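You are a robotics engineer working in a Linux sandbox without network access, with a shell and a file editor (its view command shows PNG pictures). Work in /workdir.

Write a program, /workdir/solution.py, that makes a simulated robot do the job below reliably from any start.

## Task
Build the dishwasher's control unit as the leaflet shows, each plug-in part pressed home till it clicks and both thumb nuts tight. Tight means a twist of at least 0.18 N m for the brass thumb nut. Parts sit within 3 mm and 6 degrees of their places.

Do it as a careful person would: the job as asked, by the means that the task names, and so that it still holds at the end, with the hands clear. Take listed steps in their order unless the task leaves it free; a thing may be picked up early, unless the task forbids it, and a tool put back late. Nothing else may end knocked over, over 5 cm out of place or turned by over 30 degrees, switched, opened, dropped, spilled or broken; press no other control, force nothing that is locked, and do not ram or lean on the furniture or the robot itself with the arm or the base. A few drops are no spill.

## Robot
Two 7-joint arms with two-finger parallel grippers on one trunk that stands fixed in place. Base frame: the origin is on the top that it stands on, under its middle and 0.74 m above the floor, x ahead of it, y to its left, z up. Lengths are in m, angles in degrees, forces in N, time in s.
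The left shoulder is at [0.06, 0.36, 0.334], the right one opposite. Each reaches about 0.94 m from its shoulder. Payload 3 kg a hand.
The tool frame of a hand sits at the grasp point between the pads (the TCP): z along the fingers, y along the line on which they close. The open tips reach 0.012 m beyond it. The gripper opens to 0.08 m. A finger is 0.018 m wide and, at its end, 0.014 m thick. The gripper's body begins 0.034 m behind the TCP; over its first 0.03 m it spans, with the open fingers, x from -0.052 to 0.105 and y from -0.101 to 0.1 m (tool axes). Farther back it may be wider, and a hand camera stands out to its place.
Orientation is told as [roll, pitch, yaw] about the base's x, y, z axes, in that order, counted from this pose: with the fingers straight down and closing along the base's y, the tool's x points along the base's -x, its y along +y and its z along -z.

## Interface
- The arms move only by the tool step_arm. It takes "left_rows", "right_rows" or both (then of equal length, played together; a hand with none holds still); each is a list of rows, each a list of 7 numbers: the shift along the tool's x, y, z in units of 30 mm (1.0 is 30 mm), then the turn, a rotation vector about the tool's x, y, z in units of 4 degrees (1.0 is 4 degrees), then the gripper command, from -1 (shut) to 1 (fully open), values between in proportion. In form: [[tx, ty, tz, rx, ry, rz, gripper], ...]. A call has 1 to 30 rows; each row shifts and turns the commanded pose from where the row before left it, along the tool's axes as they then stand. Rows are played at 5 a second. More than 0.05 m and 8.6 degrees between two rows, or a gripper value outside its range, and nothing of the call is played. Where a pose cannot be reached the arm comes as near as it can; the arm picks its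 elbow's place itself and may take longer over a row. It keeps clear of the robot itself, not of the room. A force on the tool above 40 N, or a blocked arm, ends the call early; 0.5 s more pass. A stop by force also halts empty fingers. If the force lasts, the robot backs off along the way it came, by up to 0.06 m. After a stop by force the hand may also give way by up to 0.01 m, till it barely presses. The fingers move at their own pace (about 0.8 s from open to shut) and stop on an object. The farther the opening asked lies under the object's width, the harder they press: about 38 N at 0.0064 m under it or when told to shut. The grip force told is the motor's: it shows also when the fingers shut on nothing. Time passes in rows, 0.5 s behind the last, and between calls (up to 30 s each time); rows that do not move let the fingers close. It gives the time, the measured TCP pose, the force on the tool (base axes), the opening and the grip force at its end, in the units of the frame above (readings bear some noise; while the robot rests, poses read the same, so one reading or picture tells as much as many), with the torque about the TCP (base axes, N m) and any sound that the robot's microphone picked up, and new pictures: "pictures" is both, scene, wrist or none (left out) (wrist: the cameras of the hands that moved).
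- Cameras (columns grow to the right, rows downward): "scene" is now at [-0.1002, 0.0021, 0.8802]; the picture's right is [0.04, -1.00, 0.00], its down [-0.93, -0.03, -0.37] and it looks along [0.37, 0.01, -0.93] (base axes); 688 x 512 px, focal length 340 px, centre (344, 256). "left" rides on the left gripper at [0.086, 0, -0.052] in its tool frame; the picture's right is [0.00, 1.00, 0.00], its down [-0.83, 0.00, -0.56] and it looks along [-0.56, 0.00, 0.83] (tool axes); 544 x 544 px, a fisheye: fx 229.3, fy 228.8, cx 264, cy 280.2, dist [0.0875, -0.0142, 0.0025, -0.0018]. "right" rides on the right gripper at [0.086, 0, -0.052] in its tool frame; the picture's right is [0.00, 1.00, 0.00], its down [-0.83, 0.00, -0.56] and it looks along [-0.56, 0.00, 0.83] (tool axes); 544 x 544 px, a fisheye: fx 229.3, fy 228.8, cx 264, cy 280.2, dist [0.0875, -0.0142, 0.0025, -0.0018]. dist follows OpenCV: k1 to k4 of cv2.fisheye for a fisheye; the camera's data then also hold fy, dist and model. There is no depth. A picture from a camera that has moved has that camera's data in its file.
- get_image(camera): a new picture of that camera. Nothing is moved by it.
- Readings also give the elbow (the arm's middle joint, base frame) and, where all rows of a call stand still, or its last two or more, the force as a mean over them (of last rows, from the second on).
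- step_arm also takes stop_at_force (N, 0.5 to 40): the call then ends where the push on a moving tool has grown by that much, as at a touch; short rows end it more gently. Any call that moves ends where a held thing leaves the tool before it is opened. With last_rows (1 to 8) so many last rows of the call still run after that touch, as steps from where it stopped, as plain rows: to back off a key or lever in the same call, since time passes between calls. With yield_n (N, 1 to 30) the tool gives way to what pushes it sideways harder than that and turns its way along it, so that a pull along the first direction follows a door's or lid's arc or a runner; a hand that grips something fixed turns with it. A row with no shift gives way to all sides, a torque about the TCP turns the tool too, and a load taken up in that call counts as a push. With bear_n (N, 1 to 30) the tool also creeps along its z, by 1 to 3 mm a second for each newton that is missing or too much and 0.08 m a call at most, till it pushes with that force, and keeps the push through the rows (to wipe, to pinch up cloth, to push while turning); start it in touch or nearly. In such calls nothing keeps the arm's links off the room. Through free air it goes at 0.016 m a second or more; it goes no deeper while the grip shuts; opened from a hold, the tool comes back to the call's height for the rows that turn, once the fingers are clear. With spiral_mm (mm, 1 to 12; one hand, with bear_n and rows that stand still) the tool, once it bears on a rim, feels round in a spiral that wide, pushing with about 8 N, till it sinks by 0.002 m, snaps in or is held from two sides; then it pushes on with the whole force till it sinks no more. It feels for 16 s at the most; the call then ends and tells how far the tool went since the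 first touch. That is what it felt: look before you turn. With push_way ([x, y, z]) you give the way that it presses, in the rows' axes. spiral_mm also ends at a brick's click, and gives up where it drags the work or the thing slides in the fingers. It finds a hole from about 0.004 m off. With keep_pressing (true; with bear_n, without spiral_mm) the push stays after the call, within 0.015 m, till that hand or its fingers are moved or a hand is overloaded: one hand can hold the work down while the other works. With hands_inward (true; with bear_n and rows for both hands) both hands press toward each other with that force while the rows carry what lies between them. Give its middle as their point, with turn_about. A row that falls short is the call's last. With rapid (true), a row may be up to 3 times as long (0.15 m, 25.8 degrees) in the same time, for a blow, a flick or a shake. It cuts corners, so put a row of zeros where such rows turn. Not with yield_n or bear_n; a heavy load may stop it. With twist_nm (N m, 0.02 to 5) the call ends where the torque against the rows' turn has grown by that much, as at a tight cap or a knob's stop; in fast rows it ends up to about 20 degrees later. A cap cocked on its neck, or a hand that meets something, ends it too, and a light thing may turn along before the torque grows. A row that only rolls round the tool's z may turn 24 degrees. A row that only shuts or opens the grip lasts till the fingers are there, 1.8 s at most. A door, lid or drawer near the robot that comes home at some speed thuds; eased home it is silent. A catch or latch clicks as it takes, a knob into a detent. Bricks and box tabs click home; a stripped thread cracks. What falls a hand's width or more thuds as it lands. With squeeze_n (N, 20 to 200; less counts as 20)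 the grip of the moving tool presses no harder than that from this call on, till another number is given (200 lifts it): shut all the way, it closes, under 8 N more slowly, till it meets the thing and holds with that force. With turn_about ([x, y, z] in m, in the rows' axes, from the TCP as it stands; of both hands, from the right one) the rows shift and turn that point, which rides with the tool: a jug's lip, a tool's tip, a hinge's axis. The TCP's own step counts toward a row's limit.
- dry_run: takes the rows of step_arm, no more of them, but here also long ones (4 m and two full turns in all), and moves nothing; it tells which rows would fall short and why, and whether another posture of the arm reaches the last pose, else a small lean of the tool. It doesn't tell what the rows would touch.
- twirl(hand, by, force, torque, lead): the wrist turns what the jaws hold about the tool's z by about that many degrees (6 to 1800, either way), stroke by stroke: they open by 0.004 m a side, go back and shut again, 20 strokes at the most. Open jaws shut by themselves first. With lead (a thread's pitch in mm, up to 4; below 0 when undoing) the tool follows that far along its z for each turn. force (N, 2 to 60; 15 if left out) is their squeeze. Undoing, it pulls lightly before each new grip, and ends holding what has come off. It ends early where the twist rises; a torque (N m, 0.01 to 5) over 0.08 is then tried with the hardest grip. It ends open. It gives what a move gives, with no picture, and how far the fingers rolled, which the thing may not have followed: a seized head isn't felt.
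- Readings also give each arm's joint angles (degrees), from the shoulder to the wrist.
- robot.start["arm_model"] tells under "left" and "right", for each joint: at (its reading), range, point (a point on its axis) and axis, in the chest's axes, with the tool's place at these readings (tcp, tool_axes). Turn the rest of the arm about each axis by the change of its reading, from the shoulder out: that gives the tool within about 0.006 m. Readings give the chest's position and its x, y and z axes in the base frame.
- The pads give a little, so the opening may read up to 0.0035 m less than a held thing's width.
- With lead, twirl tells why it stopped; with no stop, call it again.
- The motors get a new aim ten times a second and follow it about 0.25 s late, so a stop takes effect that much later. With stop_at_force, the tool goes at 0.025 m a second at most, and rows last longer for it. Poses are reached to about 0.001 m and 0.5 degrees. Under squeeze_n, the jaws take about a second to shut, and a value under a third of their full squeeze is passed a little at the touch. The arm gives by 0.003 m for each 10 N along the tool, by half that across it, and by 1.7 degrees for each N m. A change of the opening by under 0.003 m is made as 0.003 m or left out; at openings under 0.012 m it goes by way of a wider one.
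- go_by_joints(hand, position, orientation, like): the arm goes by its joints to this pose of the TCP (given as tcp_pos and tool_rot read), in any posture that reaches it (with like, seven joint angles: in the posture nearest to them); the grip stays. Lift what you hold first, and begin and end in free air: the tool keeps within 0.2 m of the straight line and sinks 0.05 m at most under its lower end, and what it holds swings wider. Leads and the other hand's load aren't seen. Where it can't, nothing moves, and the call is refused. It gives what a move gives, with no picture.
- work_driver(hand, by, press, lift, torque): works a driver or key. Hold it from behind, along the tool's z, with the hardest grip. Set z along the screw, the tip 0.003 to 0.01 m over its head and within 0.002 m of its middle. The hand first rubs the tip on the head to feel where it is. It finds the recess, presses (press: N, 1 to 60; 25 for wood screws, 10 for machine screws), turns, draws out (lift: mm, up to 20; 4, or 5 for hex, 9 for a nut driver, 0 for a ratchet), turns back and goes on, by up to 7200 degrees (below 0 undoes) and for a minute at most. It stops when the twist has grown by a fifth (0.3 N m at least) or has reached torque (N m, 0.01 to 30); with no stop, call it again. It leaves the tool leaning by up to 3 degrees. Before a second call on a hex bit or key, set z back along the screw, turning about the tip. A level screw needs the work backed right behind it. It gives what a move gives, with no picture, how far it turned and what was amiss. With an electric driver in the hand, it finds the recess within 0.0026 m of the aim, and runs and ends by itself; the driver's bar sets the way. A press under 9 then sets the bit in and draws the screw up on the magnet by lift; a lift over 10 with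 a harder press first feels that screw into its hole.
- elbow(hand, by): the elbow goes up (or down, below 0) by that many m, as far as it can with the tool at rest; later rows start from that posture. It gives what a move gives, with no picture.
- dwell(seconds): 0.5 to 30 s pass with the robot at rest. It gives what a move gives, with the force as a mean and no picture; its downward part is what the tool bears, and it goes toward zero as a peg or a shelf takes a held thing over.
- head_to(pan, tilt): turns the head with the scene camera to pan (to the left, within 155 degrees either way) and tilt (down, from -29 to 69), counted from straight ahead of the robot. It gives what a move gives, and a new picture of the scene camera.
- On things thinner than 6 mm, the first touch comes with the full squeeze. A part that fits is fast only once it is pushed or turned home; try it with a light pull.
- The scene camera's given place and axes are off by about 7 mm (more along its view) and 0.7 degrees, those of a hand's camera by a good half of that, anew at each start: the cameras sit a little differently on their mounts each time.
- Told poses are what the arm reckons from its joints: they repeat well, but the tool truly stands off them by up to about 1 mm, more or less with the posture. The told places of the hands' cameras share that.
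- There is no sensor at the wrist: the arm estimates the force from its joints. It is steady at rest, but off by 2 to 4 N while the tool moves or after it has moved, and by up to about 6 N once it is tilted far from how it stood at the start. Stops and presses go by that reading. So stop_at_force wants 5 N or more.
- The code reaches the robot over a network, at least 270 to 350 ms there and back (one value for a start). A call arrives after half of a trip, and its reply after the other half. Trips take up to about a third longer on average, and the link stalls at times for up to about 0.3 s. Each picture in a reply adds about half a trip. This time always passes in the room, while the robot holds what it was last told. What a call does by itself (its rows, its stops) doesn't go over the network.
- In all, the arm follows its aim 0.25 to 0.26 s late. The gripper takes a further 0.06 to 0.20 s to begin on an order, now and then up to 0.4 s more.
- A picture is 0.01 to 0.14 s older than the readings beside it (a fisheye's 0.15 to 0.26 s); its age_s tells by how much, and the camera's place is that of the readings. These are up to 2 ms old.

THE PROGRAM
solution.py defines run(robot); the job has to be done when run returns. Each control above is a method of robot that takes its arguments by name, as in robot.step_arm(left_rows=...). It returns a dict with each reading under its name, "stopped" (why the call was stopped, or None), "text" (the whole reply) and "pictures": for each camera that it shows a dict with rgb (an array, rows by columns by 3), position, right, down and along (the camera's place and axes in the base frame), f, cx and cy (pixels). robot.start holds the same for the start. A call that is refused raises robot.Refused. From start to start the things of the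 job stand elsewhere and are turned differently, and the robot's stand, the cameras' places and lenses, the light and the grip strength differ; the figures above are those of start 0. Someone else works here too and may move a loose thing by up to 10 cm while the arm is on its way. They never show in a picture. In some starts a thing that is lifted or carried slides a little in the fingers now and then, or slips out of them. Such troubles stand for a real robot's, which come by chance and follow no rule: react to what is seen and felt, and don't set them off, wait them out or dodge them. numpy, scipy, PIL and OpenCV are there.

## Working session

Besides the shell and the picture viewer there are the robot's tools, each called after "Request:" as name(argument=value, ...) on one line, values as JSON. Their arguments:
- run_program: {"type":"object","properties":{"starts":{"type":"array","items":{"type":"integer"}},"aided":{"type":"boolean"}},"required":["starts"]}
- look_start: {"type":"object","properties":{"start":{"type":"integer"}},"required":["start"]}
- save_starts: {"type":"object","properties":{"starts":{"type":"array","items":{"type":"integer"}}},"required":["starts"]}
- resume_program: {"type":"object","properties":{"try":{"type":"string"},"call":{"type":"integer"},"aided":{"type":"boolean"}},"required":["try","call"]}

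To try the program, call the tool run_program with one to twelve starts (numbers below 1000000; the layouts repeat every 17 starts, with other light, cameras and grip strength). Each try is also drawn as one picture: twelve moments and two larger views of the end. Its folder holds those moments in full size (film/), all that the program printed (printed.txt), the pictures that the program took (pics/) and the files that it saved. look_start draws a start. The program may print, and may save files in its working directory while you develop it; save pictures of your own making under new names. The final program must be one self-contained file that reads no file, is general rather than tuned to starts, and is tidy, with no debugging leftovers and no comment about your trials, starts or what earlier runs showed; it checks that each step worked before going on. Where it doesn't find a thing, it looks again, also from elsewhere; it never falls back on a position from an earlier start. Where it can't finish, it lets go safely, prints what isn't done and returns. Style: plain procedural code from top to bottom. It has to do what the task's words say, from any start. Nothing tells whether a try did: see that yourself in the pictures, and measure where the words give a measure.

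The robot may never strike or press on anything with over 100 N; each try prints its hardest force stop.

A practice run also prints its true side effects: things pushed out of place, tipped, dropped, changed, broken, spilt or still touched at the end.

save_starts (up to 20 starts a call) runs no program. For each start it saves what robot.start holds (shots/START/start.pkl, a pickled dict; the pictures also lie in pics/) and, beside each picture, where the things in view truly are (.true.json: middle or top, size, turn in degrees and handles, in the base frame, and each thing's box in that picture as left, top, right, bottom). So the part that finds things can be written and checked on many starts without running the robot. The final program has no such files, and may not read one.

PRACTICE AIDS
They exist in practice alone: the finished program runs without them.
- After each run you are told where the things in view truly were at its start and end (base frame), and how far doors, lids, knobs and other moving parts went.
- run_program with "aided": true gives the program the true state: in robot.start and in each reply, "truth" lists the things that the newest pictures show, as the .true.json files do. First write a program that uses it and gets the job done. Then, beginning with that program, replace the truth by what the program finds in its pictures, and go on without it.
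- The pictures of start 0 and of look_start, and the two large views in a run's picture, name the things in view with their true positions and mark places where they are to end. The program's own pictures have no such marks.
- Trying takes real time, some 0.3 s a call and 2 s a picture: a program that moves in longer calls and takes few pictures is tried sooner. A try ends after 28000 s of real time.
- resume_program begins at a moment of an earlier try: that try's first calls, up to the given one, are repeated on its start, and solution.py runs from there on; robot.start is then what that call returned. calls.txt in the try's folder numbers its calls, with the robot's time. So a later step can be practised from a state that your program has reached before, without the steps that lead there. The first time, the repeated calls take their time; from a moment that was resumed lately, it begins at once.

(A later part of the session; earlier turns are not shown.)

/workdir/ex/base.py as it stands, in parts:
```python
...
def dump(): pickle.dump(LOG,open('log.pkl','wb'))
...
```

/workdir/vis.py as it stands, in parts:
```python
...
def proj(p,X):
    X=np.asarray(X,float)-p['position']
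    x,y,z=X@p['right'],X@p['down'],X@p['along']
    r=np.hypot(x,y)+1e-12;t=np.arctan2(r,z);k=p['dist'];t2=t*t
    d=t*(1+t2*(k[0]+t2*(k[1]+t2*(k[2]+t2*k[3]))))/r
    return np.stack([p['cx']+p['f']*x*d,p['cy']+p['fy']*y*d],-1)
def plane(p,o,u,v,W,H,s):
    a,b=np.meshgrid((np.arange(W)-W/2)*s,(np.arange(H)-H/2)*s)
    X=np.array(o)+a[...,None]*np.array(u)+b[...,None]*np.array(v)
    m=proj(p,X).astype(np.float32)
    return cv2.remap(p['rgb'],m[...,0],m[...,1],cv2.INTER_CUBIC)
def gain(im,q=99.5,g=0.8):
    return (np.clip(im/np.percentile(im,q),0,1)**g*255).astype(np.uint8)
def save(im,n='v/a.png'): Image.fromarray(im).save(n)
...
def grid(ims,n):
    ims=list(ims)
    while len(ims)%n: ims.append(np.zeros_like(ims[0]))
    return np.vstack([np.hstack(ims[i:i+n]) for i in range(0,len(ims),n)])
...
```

View /workdir/v/a.png

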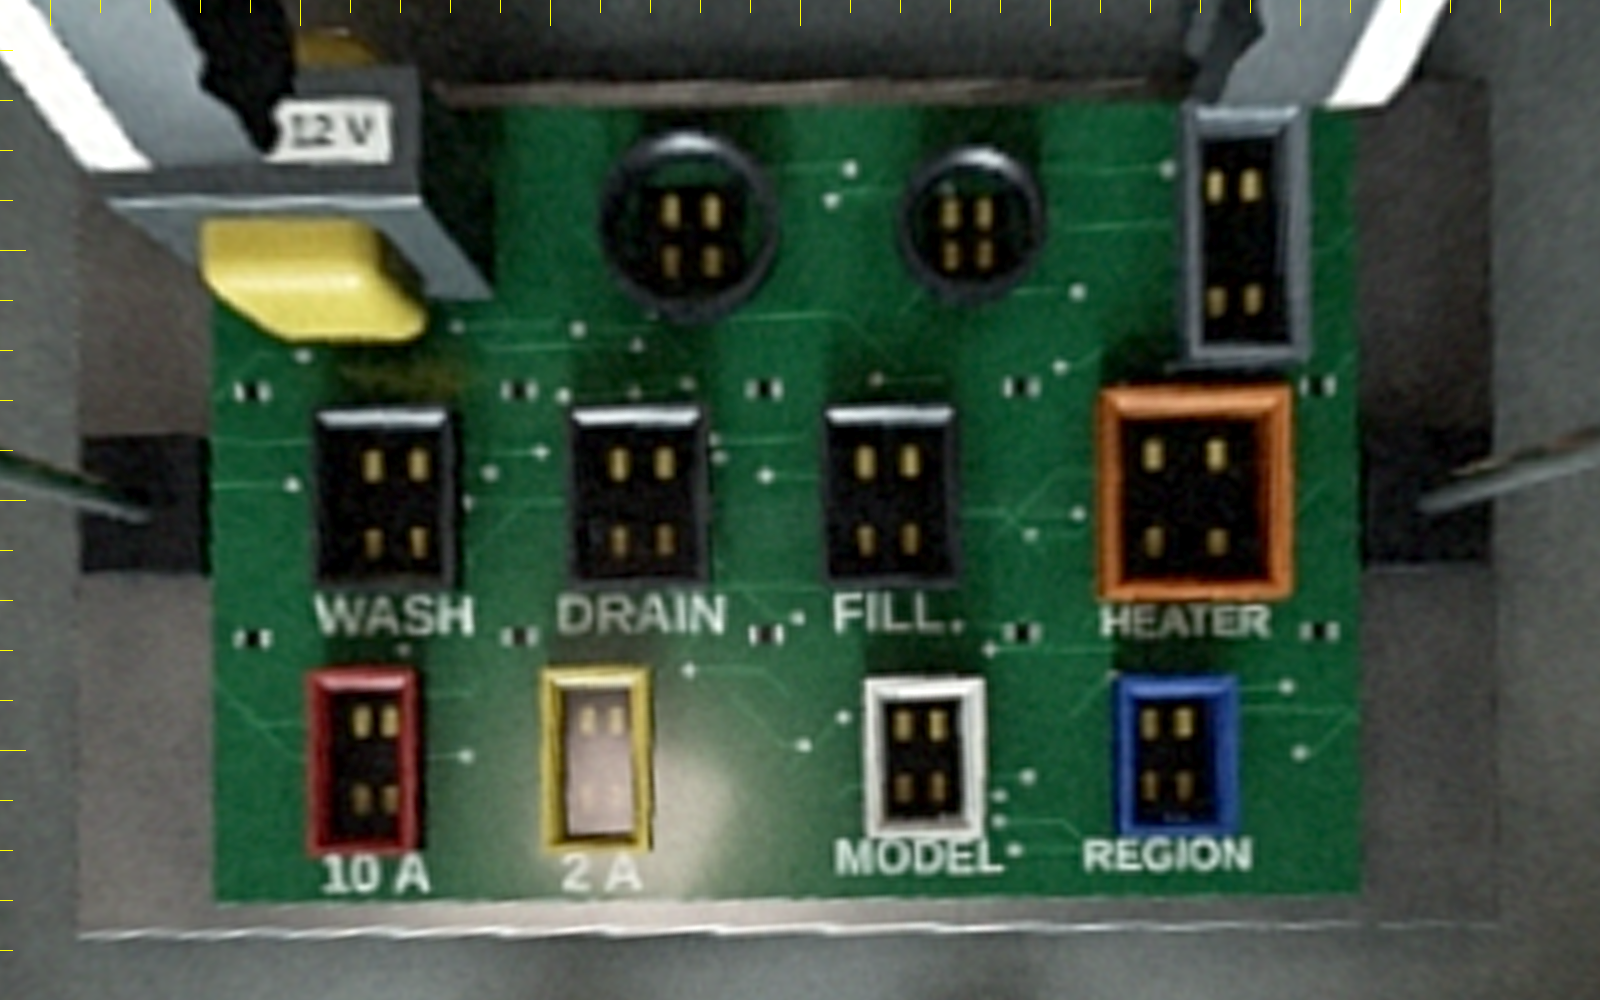

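```bash
cd /workdir; cat > ba.py <<'E'
from vis import *
from scipy.optimize import least_squares
from scipy.spatial.transform import Rotation as Rot
np.set_printoptions(precision=2,suppress=True,linewidth=200)
def fix(p,c):
    A=np.stack([p['right'],p['down'],p['along']],1);U,_,V=np.linalg.svd(A);A=U@V
    q=dict(p);q['position']=p['position']+A@c[:3]/1e3;B=A@Rot.from_rotvec(np.radians(c[3:6])).as_matrix()
    q['right'],q['down'],q['along']=B.T
    return q
def axes(b):
    a=np.radians(b[2]);return np.array([b[0],b[1],0]),np.array([[np.cos(a),np.sin(a),0],[-np.sin(a),np.cos(a),0],[0,0,1]])
def W(b,P):
    o,A=axes(b);return o+np.asarray(P)@A/1e3
vias=[(850,168),(831,200),(1168,168),(1077,291),(1061,367),(457,326),(578,329),(637,345),(303,356),(564,395),(687,383),(877,379),(541,452),(490,472),(293,484),(766,475),(1078,513),(1031,534),(798,618),(990,649),(689,669),(843,716),(804,745),(466,756),(1028,776),(1000,795),(999,820),(1015,850),(1287,686),(1300,752),(403,650)]
cont=[(671,208),(711,208),(671,261),(711,261),(950,212),(984,212),(950,254),(984,254),(1214,185),(1251,185),(1216,299),(1253,299),(373,464),(418,464),(373,542),(418,542),(619,463),(665,463),(620,540),(665,540),(865,461),(910,461),(866,538),(911,538),(1153,454),(1215,454),(1154,541),(1217,541),(361,720),(390,720),(361,799),(390,799),(587,718),(616,718),(587,795),(616,795),(903,725),(937,725),(904,788),(938,788),(1150,723),(1184,723),(1151,785),(1185,785)]
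P0=np.array([((x-790)/5,(507-y)/5,5) for x,y in vias+cont],float)
def blob(p,b,P,rad):
    o,A=axes(b);N=61
    im=plane(p,W(b,P),A[0],A[1],N,N,0.0002).astype(np.float32)[...,0]
    d=cv2.GaussianBlur(im,(0,0),4.5)-cv2.GaussianBlur(im,(0,0),8)
    r=int(rad*5);s=d[30-r:31+r,30-r:31+r];i,j=np.unravel_index(s.argmax(),s.shape)
    if min(i,j)==0 or max(i,j)==2*r or s[i,j]<3: return None
    di=(s[i-1,j]-s[i+1,j])/(2*(s[i-1,j]+s[i+1,j]-2*s[i,j]));dj=(s[i,j-1]-s[i,j+1])/(2*(s[i,j-1]+s[i,j+1]-2*s[i,j]))
    return proj(p,W(b,P+[(j+dj-r-.5)/5,(i+di-r-.5)/5,0]))
def solve(L,b,P,free=True):
    cal={'left':np.zeros(6),'right':np.zeros(6)};b=np.array(b,float);P=P.copy()
    for it,rad in enumerate((5,4,2.5,1.5,1.2,1.2)):
        obs=[]
        for l in L:
            p=fix(l['pic'],cal[l['hand']]);o=[(k,blob(p,b,P[k],rad)) for k in range(len(P) if it>1 else len(vias))]
            o=[x for x in o if x[1] is not None];obs.append((np.array([k for k,_ in o],int),np.array([u for _,u in o]).reshape(-1,2)))
        fr=free and it>1
        def un(x): return {'left':x[:6],'right':x[6:12]},b+x[12:15]*[1e-3,1e-3,1],(P+x[15:].reshape(-1,3) if fr else P+[0,0,x[15]])
        def res(x):
            c,bb,PP=un(x)
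            return np.concatenate([(proj(fix(l['pic'],c[l['hand']]),W(bb,PP[k]))-u).ravel() for l,(k,u) in zip(L,obs)]+[x[15:]*0.05])
        x=least_squares(res,np.r_[cal['left'],cal['right'],np.zeros(3+(P.size if fr else 1))],loss='cauchy',f_scale=1.5 if it<2 else 0.4,max_nfev=25)
        cal,b,P=un(x.x);print(it,np.median(abs(x.fun)),len(x.fun),cal,b*[1e3,1e3,1])
    return cal,b,P,obs
if __name__=='__main__':
  for s,b in ((0,[0.304,0.108,-93]),(8,[0.308,-0.044,-88])):
    L=[l for l in pickle.load(open(f'runs/005_start{s}/log.pkl','rb')) if l['tag'] in('board','low','far')]
    cal,b,P,obs=solve(L,b,P0)
    pickle.dump((cal,b,P),open(f'ba{s}.pkl','wb'))
    for l,(k,u) in zip(L,obs):
        e=proj(fix(l['pic'],cal[l['hand']]),W(b,P[k]))-u;print(l['hand'][0],len(k),np.median(e,0),end='; ')
    print();print('via z',np.median(P[:len(vias),2]),'cont z',np.median(P[len(vias):,2]))
    print(P[len(vias):].reshape(-1,4,3).mean(1).tolist().__repr__()[:0],P[len(vias):].reshape(-1,4,3).mean(1).T)
E
time python3 ba.py
```

```text
0 0.5777311990567569 1527 {'left': array([-0.46, -2.31,  0.6 , -0.11,  0.08,  0.15]), 'right': array([-3.83, -3.37, -0.61, -0.81,  0.2 ,  0.34])} [302.61 106.93 -93.3 ]
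1 0.33762999298556906 1995 {'left': array([-0.98, -1.36, -0.84,  0.06,  0.18,  0.21]), 'right': array([-3.61, -2.35, -1.82, -0.63,  0.03,  0.17])} [302.42 106.66 -93.23]
2 0.19499283406278778 5067 {'left': array([-1.31, -0.75,  1.82,  0.19,  0.24,  0.14]), 'right': array([-3.38, -1.59,  1.21, -0.49, -0.04,  0.08])} [302.58 106.59 -93.12]
3 0.19462888506248532 5255 {'left': array([-1.38, -0.82,  1.9 ,  0.18,  0.25,  0.15]), 'right': array([-3.34, -1.51,  1.2 , -0.48, -0.04,  0.09])} [302.56 106.56 -93.13]
4 0.18674102776569157 5115 {'left': array([-1.38, -0.81,  1.86,  0.18,  0.25,  0.16]), 'right': array([-3.36, -1.5 ,  1.17, -0.48, -0.04,  0.1 ])} [302.55 106.56 -93.14]
5 0.18465402843250445 5089 {'left': array([-1.38, -0.81,  1.86,  0.18,  0.25,  0.16]), 'right': array([-3.37, -1.49,  1.17, -0.47, -0.04,  0.1 ])} [302.55 106.56 -93.14]
r 72 [-0.05 -0.09]; r 66 [0.24 0.06]; r 69 [0.22 0.06]; r 68 [0.11 0.08]; r 71 [0.28 0.04]; r 69 [ 0.54 -0.12]; r 66 [ 0.03 -0.37]; r 72 [-0.1   0.09]; r 67 [-0.15  0.02]; r 68 [-0.26 -0.04]; r 67 [-0.11 -0.3 ]; r 70 [-0.46 -0.03]; r 71 [0.23 0.02]; r 59 [ 0.08 -0.21]; r 46 [0.41 0.67]; r 66 [-0.1   0.69]; r 52 [0.03 0.15]; r 54 [0.04 0.42]; r 63 [-0.03 -0.13]; r 68 [-0.29 -0.05]; l 70 [-0.1   0.38]; l 74 [0.12 0.24]; l 69 [0.14 0.01]; l 72 [ 0.03 -0.14]; l 75 [ 0.04 -0.76]; l 74 [ 0.04 -0.16]; l 74 [ 0.18 -0.11]; l 75 [0.03 0.38]; l 74 [-0.23  0.34]; l 67 [0.02 0.56]; l 71 [0.12 0.24]; l 70 [0.08 0.41]; l 59 [-0.21 -0.25]; l 75 [ 0.06 -0.14]; l 72 [-0.37 -0.63]; l 57 [-0.07 -0.44]; 
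via z 12.076363372107808 cont z 12.219428686122763
 [[-19.13  34.86  86.82 -76.73 -28.8   19.19  77.13 -80.43 -36.52  25.48  73.52]
 [ 53.26  53.5   51.89   0.95   1.12   1.37   1.8  -49.34 -48.97 -48.66 -48.22]
 [ 12.09  12.1   12.07  12.28  12.08  12.14  12.17  12.27  12.46  12.51  12.21]]
0 0.712830651725767 1447 {'left': array([ 0.78, -3.18, -3.42, -0.53,  0.21, -0.19]), 'right': array([ 2.24, -3.76,  2.33, -0.77,  0.41, -0.2 ])} [306.36 -44.63 -88.53]
1 0.42572391591735936 1979 {'left': array([ 0.67, -1.11, -6.98, -0.13,  0.27, -0.05]), 'right': array([ 2.38, -2.08, -0.49, -0.49,  0.57,  0.1 ])} [305.92 -44.61 -88.84]
2 0.21102625212699877 5269 {'left': array([ 0.69, -0.34, -4.48,  0.01,  0.27, -0.12]), 'right': array([ 2.08, -1.33,  2.2 , -0.36,  0.62,  0.05])} [306.14 -44.57 -88.77]
3 0.2029415309012279 5213 {'left': array([ 0.68, -0.36, -4.41,  0.01,  0.27, -0.13]), 'right': array([ 2.08, -1.31,  2.24, -0.35,  0.62,  0.04])} [306.14 -44.58 -88.75]
4 0.19493929033777135 5081 {'left': array([ 0.68, -0.36, -4.43,  0.01,  0.27, -0.14]), 'right': array([ 2.09, -1.29,  2.23, -0.35,  0.62,  0.03])} [306.14 -44.58 -88.74]
5 0.19527174285826732 5081 {'left': array([ 0.68, -0.36, -4.43,  0.01,  0.27, -0.14]), 'right': array([ 2.09, -1.3 ,  2.23, -0.35,  0.62,  0.04])} [306.14 -44.58 -88.74]
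r 70 [ 0.06 -0.06]; r 68 [ 0.04 -0.02]; r 65 [ 0.18 -0.07]; r 69 [0.02 0.31]; r 72 [-0.22  0.13]; r 69 [-0.01  0.12]; r 74 [-0.01 -0.14]; r 70 [-0.03 -0.33]; r 72 [-0.16 -0.17]; r 69 [ 0.07 -0.18]; r 71 [-0.12 -0.05]; r 70 [-0.47 -0.17]; r 71 [0.43 0.01]; r 63 [0.1  0.08]; r 58 [0.42 0.36]; r 69 [-0.66  0.27]; r 55 [0.04 0.16]; r 55 [ 0.53 -0.2 ]; r 65 [ 0.36 -0.04]; r 70 [-0.05  0.11]; l 63 [-0.22  0.39]; l 71 [0.09 0.2 ]; l 59 [ 0.48 -0.03]; l 70 [-0.01 -0.42]; l 71 [ 0.21 -0.79]; l 70 [ 0.14 -0.41]; l 74 [-0.02  0.39]; l 73 [0.08 0.61]; l 73 [-0.98  0.18]; l 57 [-0.99  0.37]; l 73 [-0.16  0.35]; l 68 [-0.04  0.06]; l 64 [ 0.09 -0.24]; l 73 [-0.13 -0.28]; l 61 [ 0.27 -0.98]; l 63 [ 0.11 -0.02]; 
via z 12.021877152318412 cont z 12.127344932018907
 [[-19.14  34.91  86.9  -76.86 -28.86  19.21  77.23 -80.49 -36.55  25.48  73.55]
 [ 53.27  53.69  51.84   0.81   1.08   1.39   1.76 -49.33 -49.14 -48.69 -48.16]
 [ 11.93  11.85  12.13  12.22  12.05  12.04  12.05  12.49  12.59  12.54  12.17]]
real	0m50.019s
user	1m6.685s
sys	0m0.308s
```

```bash
cd /workdir; cat >> vis.py <<'E'
def ticks(im,s,step=5,big=10,x0=0,y0=0):
    "s mm per px; grid labels in mm about the centre (x right, y up)"
    im=np.ascontiguousarray(im);H,Wd=im.shape[:2];ov=im.copy()
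    for k in range(-1000,1001,step):
        x=int(round(Wd/2+(k-x0)/s));y=int(round(H/2-(k-y0)/s))
        if k%big==0:
            cv2.line(ov,(x,0),(x,H),(255,255,0),1);cv2.line(ov,(0,y),(Wd,y),(255,255,0),1)
            cv2.putText(im,str(k),(x+1,10),0,0.35,(255,0,0),1);cv2.putText(im,str(k),(0,y-1),0,0.35,(255,0,0),1)
    return cv2.addWeighted(im,0.8,ov,0.2,0)
E
cat > m1.py <<'E'
from ba import *
def load(s):
    cal,b,P=pickle.load(open(f'ba{s}.pkl','rb'))
    L=pickle.load(open(f'runs/005_start{s}/log.pkl','rb'))
    C=np.array([(-18,52),(36,52),(88,50),(-76,0),(-28,0),(20,0),(78,0),(-80,-50),(-36,-50),(26,-50),(74,-50)],float)
    M=W(b,P[len(vias):].reshape(-1,4,3).mean(1))
    bb=least_squares(lambda x:(W(x,np.c_[C,np.zeros(11)])-M)[:,:2].ravel()*1e3,b).x
    o,A=axes(bb);PP=(W(b,P)-o)@A.T*1e3
    for l in L:l['p']=fix(l['pic'],cal[l['hand']])
    return L,bb,PP
E
python3 - <<'E'
from m1 import *
L,b,P=load(0);L8,b8,P8=load(8);print(b,b8)
d=(P-P8)[:,:2];print(abs(d).max(0))
M=(P+P8)/2
print([tuple(x) for x in M[:len(vias),:2].round(1).tolist()])
c=M[len(vias):].reshape(-1,4,3);print((c[:,[1,3],0]-c[:,[0,2],0]).mean(1)/2,(c[:,[0,1],1]-c[:,[2,3],1]).mean(1)/2)
o,A=axes(b);Z=np.array([0,0,1.])
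ims=[]
for i,v,u in ((19,-63.5,50),(19,-19,50),(19,0,110)):
    ims.append(ticks(gain(plane(L[i]['p'],W(b,[u,v,45]),A[0],-Z,600,700,0.00015)),0.15,x0=u,y0=45))
for i,v,u in ((19,0,-110),(19,42,-78)):
    ims.append(ticks(gain(plane(L[i]['p'],W(b,[u,v,45]),A[0],-Z,600,700,0.00015)),0.15,x0=u,y0=45))
ims.append(ticks(gain(plane(L[17]['p'],W(b,[127,0,45]),A[1],-Z,600,700,0.00015)),0.15,x0=0,y0=45))
save(grid(ims,3))
E
```

```text
[  0.3    0.11 -92.78] [  0.31  -0.04 -88.36]
[0.23 0.46]
[(13.0, 64.9), (9.4, 58.8), (75.3, 64.5), (57.4, 40.4), (53.9, 25.8), (-64.0, 34.3), (-40.3, 33.7), (-28.7, 30.4), (-94.0, 28.4), (-43.2, 20.6), (-19.1, 23.0), (18.1, 23.6), (-47.7, 9.7), (-57.6, 5.7), (-96.1, 3.5), (-3.8, 4.8), (57.1, -3.1), (47.8, -7.0), (2.4, -23.1), (39.7, -29.4), (-19.0, -33.1), (10.8, -42.5), (3.3, -48.0), (-62.5, -49.5), (46.9, -54.3), (41.5, -57.9), (41.3, -63.0), (44.2, -68.6), (97.6, -37.1), (100.0, -50.1), (-74.6, -28.8)]
[4.   3.16 3.42 4.4  4.42 4.39 6.17 2.79 2.76 3.18 3.23] [ 4.42  3.39 10.82  7.03  6.84  6.85  7.85  6.73  6.81  5.33  5.39]
```

View /workdir/v/a.png

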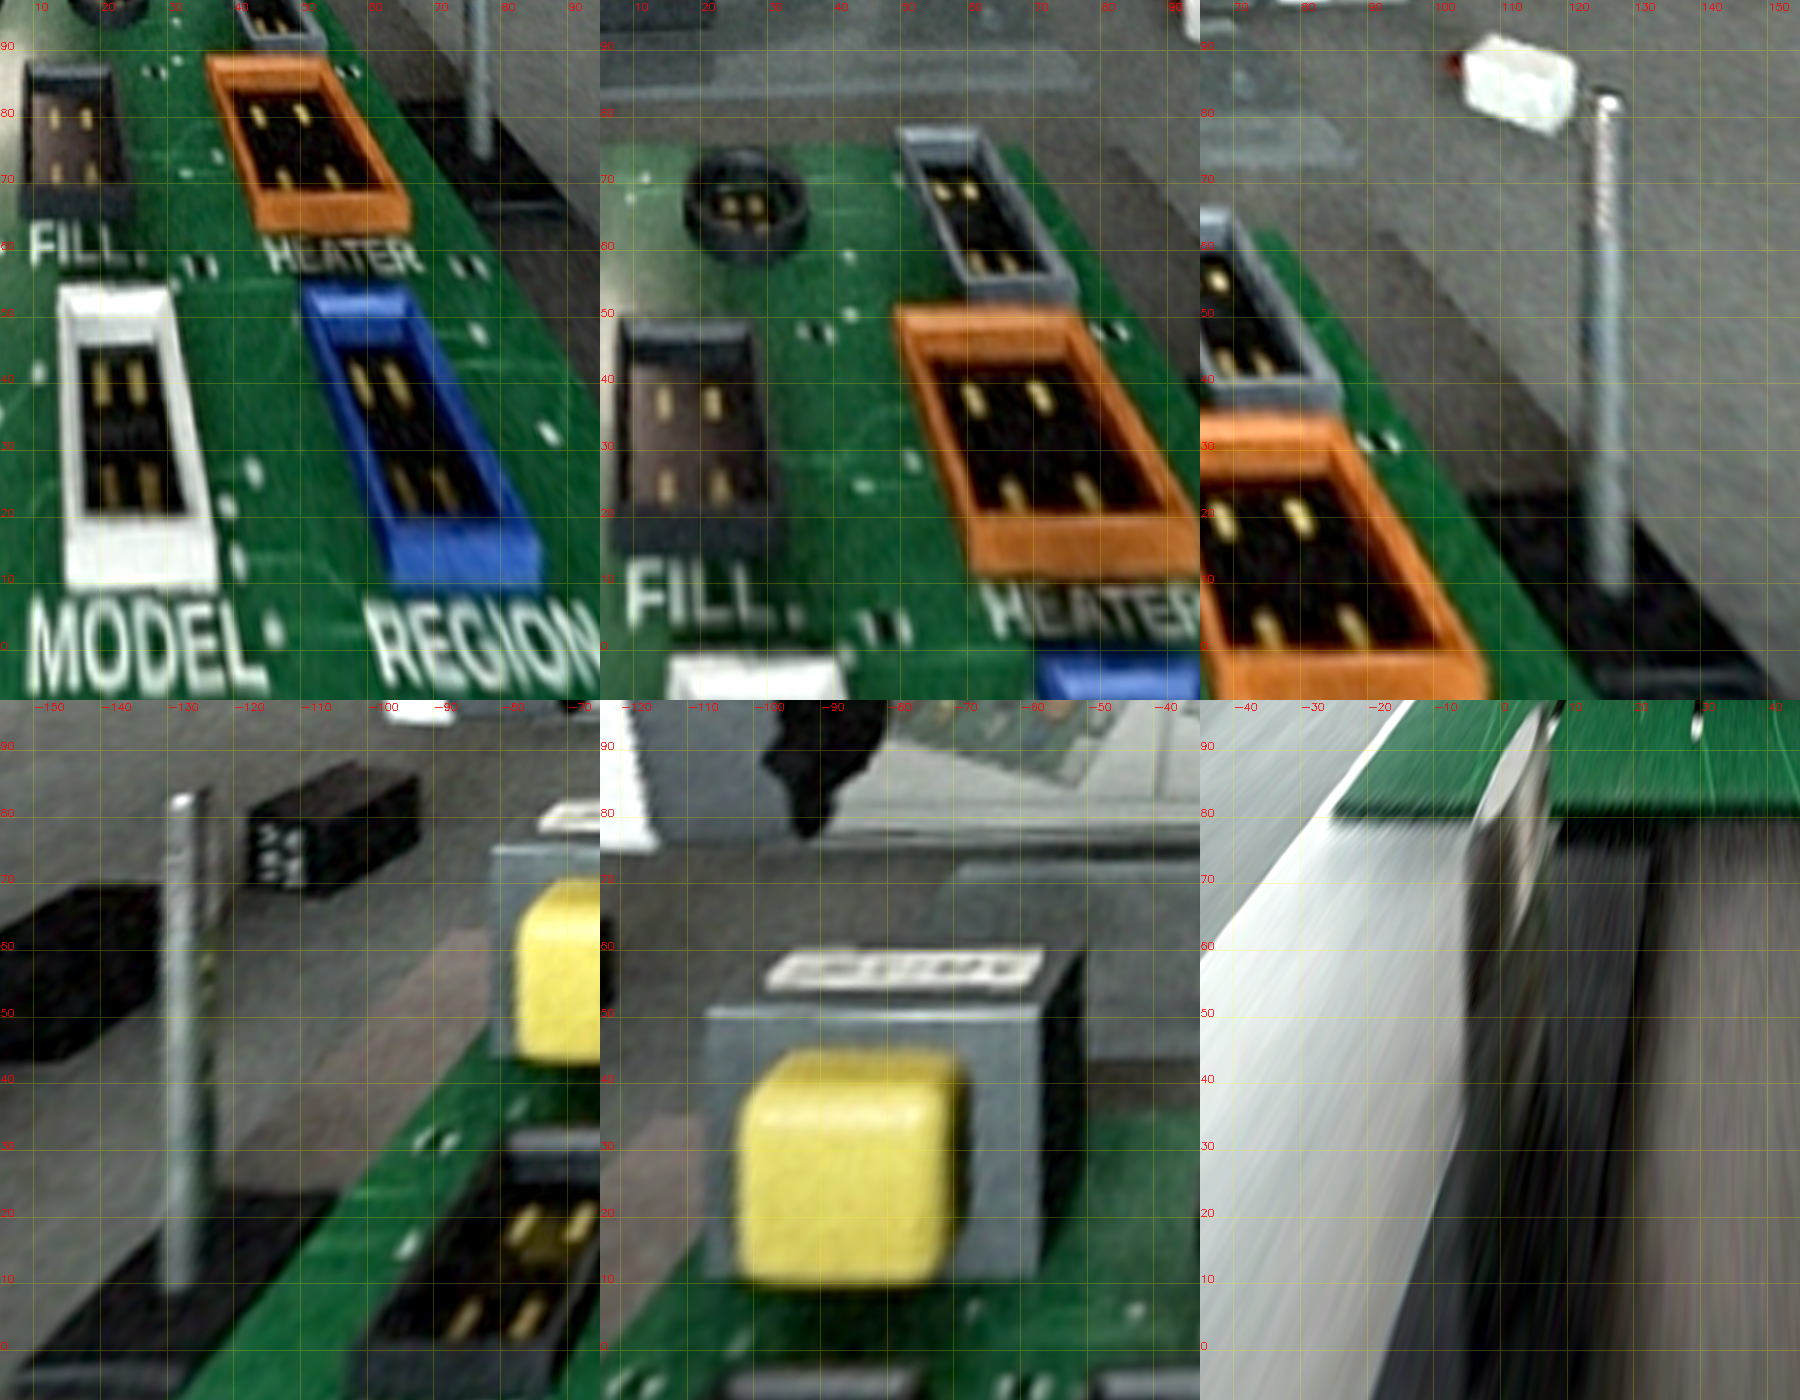

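```bash
cd /workdir; python3 - <<'E'
from m1 import *
L,b,P=load(0);Z=np.array([0,0,1.])
ims=[]
for i in (48,50):
    t=np.array(L[i]['S']['left_tcp_pos'])
    ims.append(ticks(gain(plane(L[i]['p'],t+[0,0,0.09],[1,0,0],-Z,900,800,0.0003)),0.3,y0=90,big=20))
save(grid(ims,2))
ims=[]
for i in (43,44,45): ims.append(gain(pin(L[i]['p'],[0.162,0.078,0.007],0.06,330)))
a=np.hstack(ims);g=[gain(plane(L[i]['p'],[0.459,0.089,z],[0,-1,0],[-1,0,0],990,330,0.0003)) for i,z in ((46,0.003),(47,0.003))]
save(np.vstack([a]+[ticks(x,0.3,big=20) for x in g]),'v/b.png')
save(grid([gain(L[i]['pic']['rgb'][::-1,::-1]) for i in (20,21,22,23,40,41)],3),'v/c.png')
E
```

```text
(no output)
```

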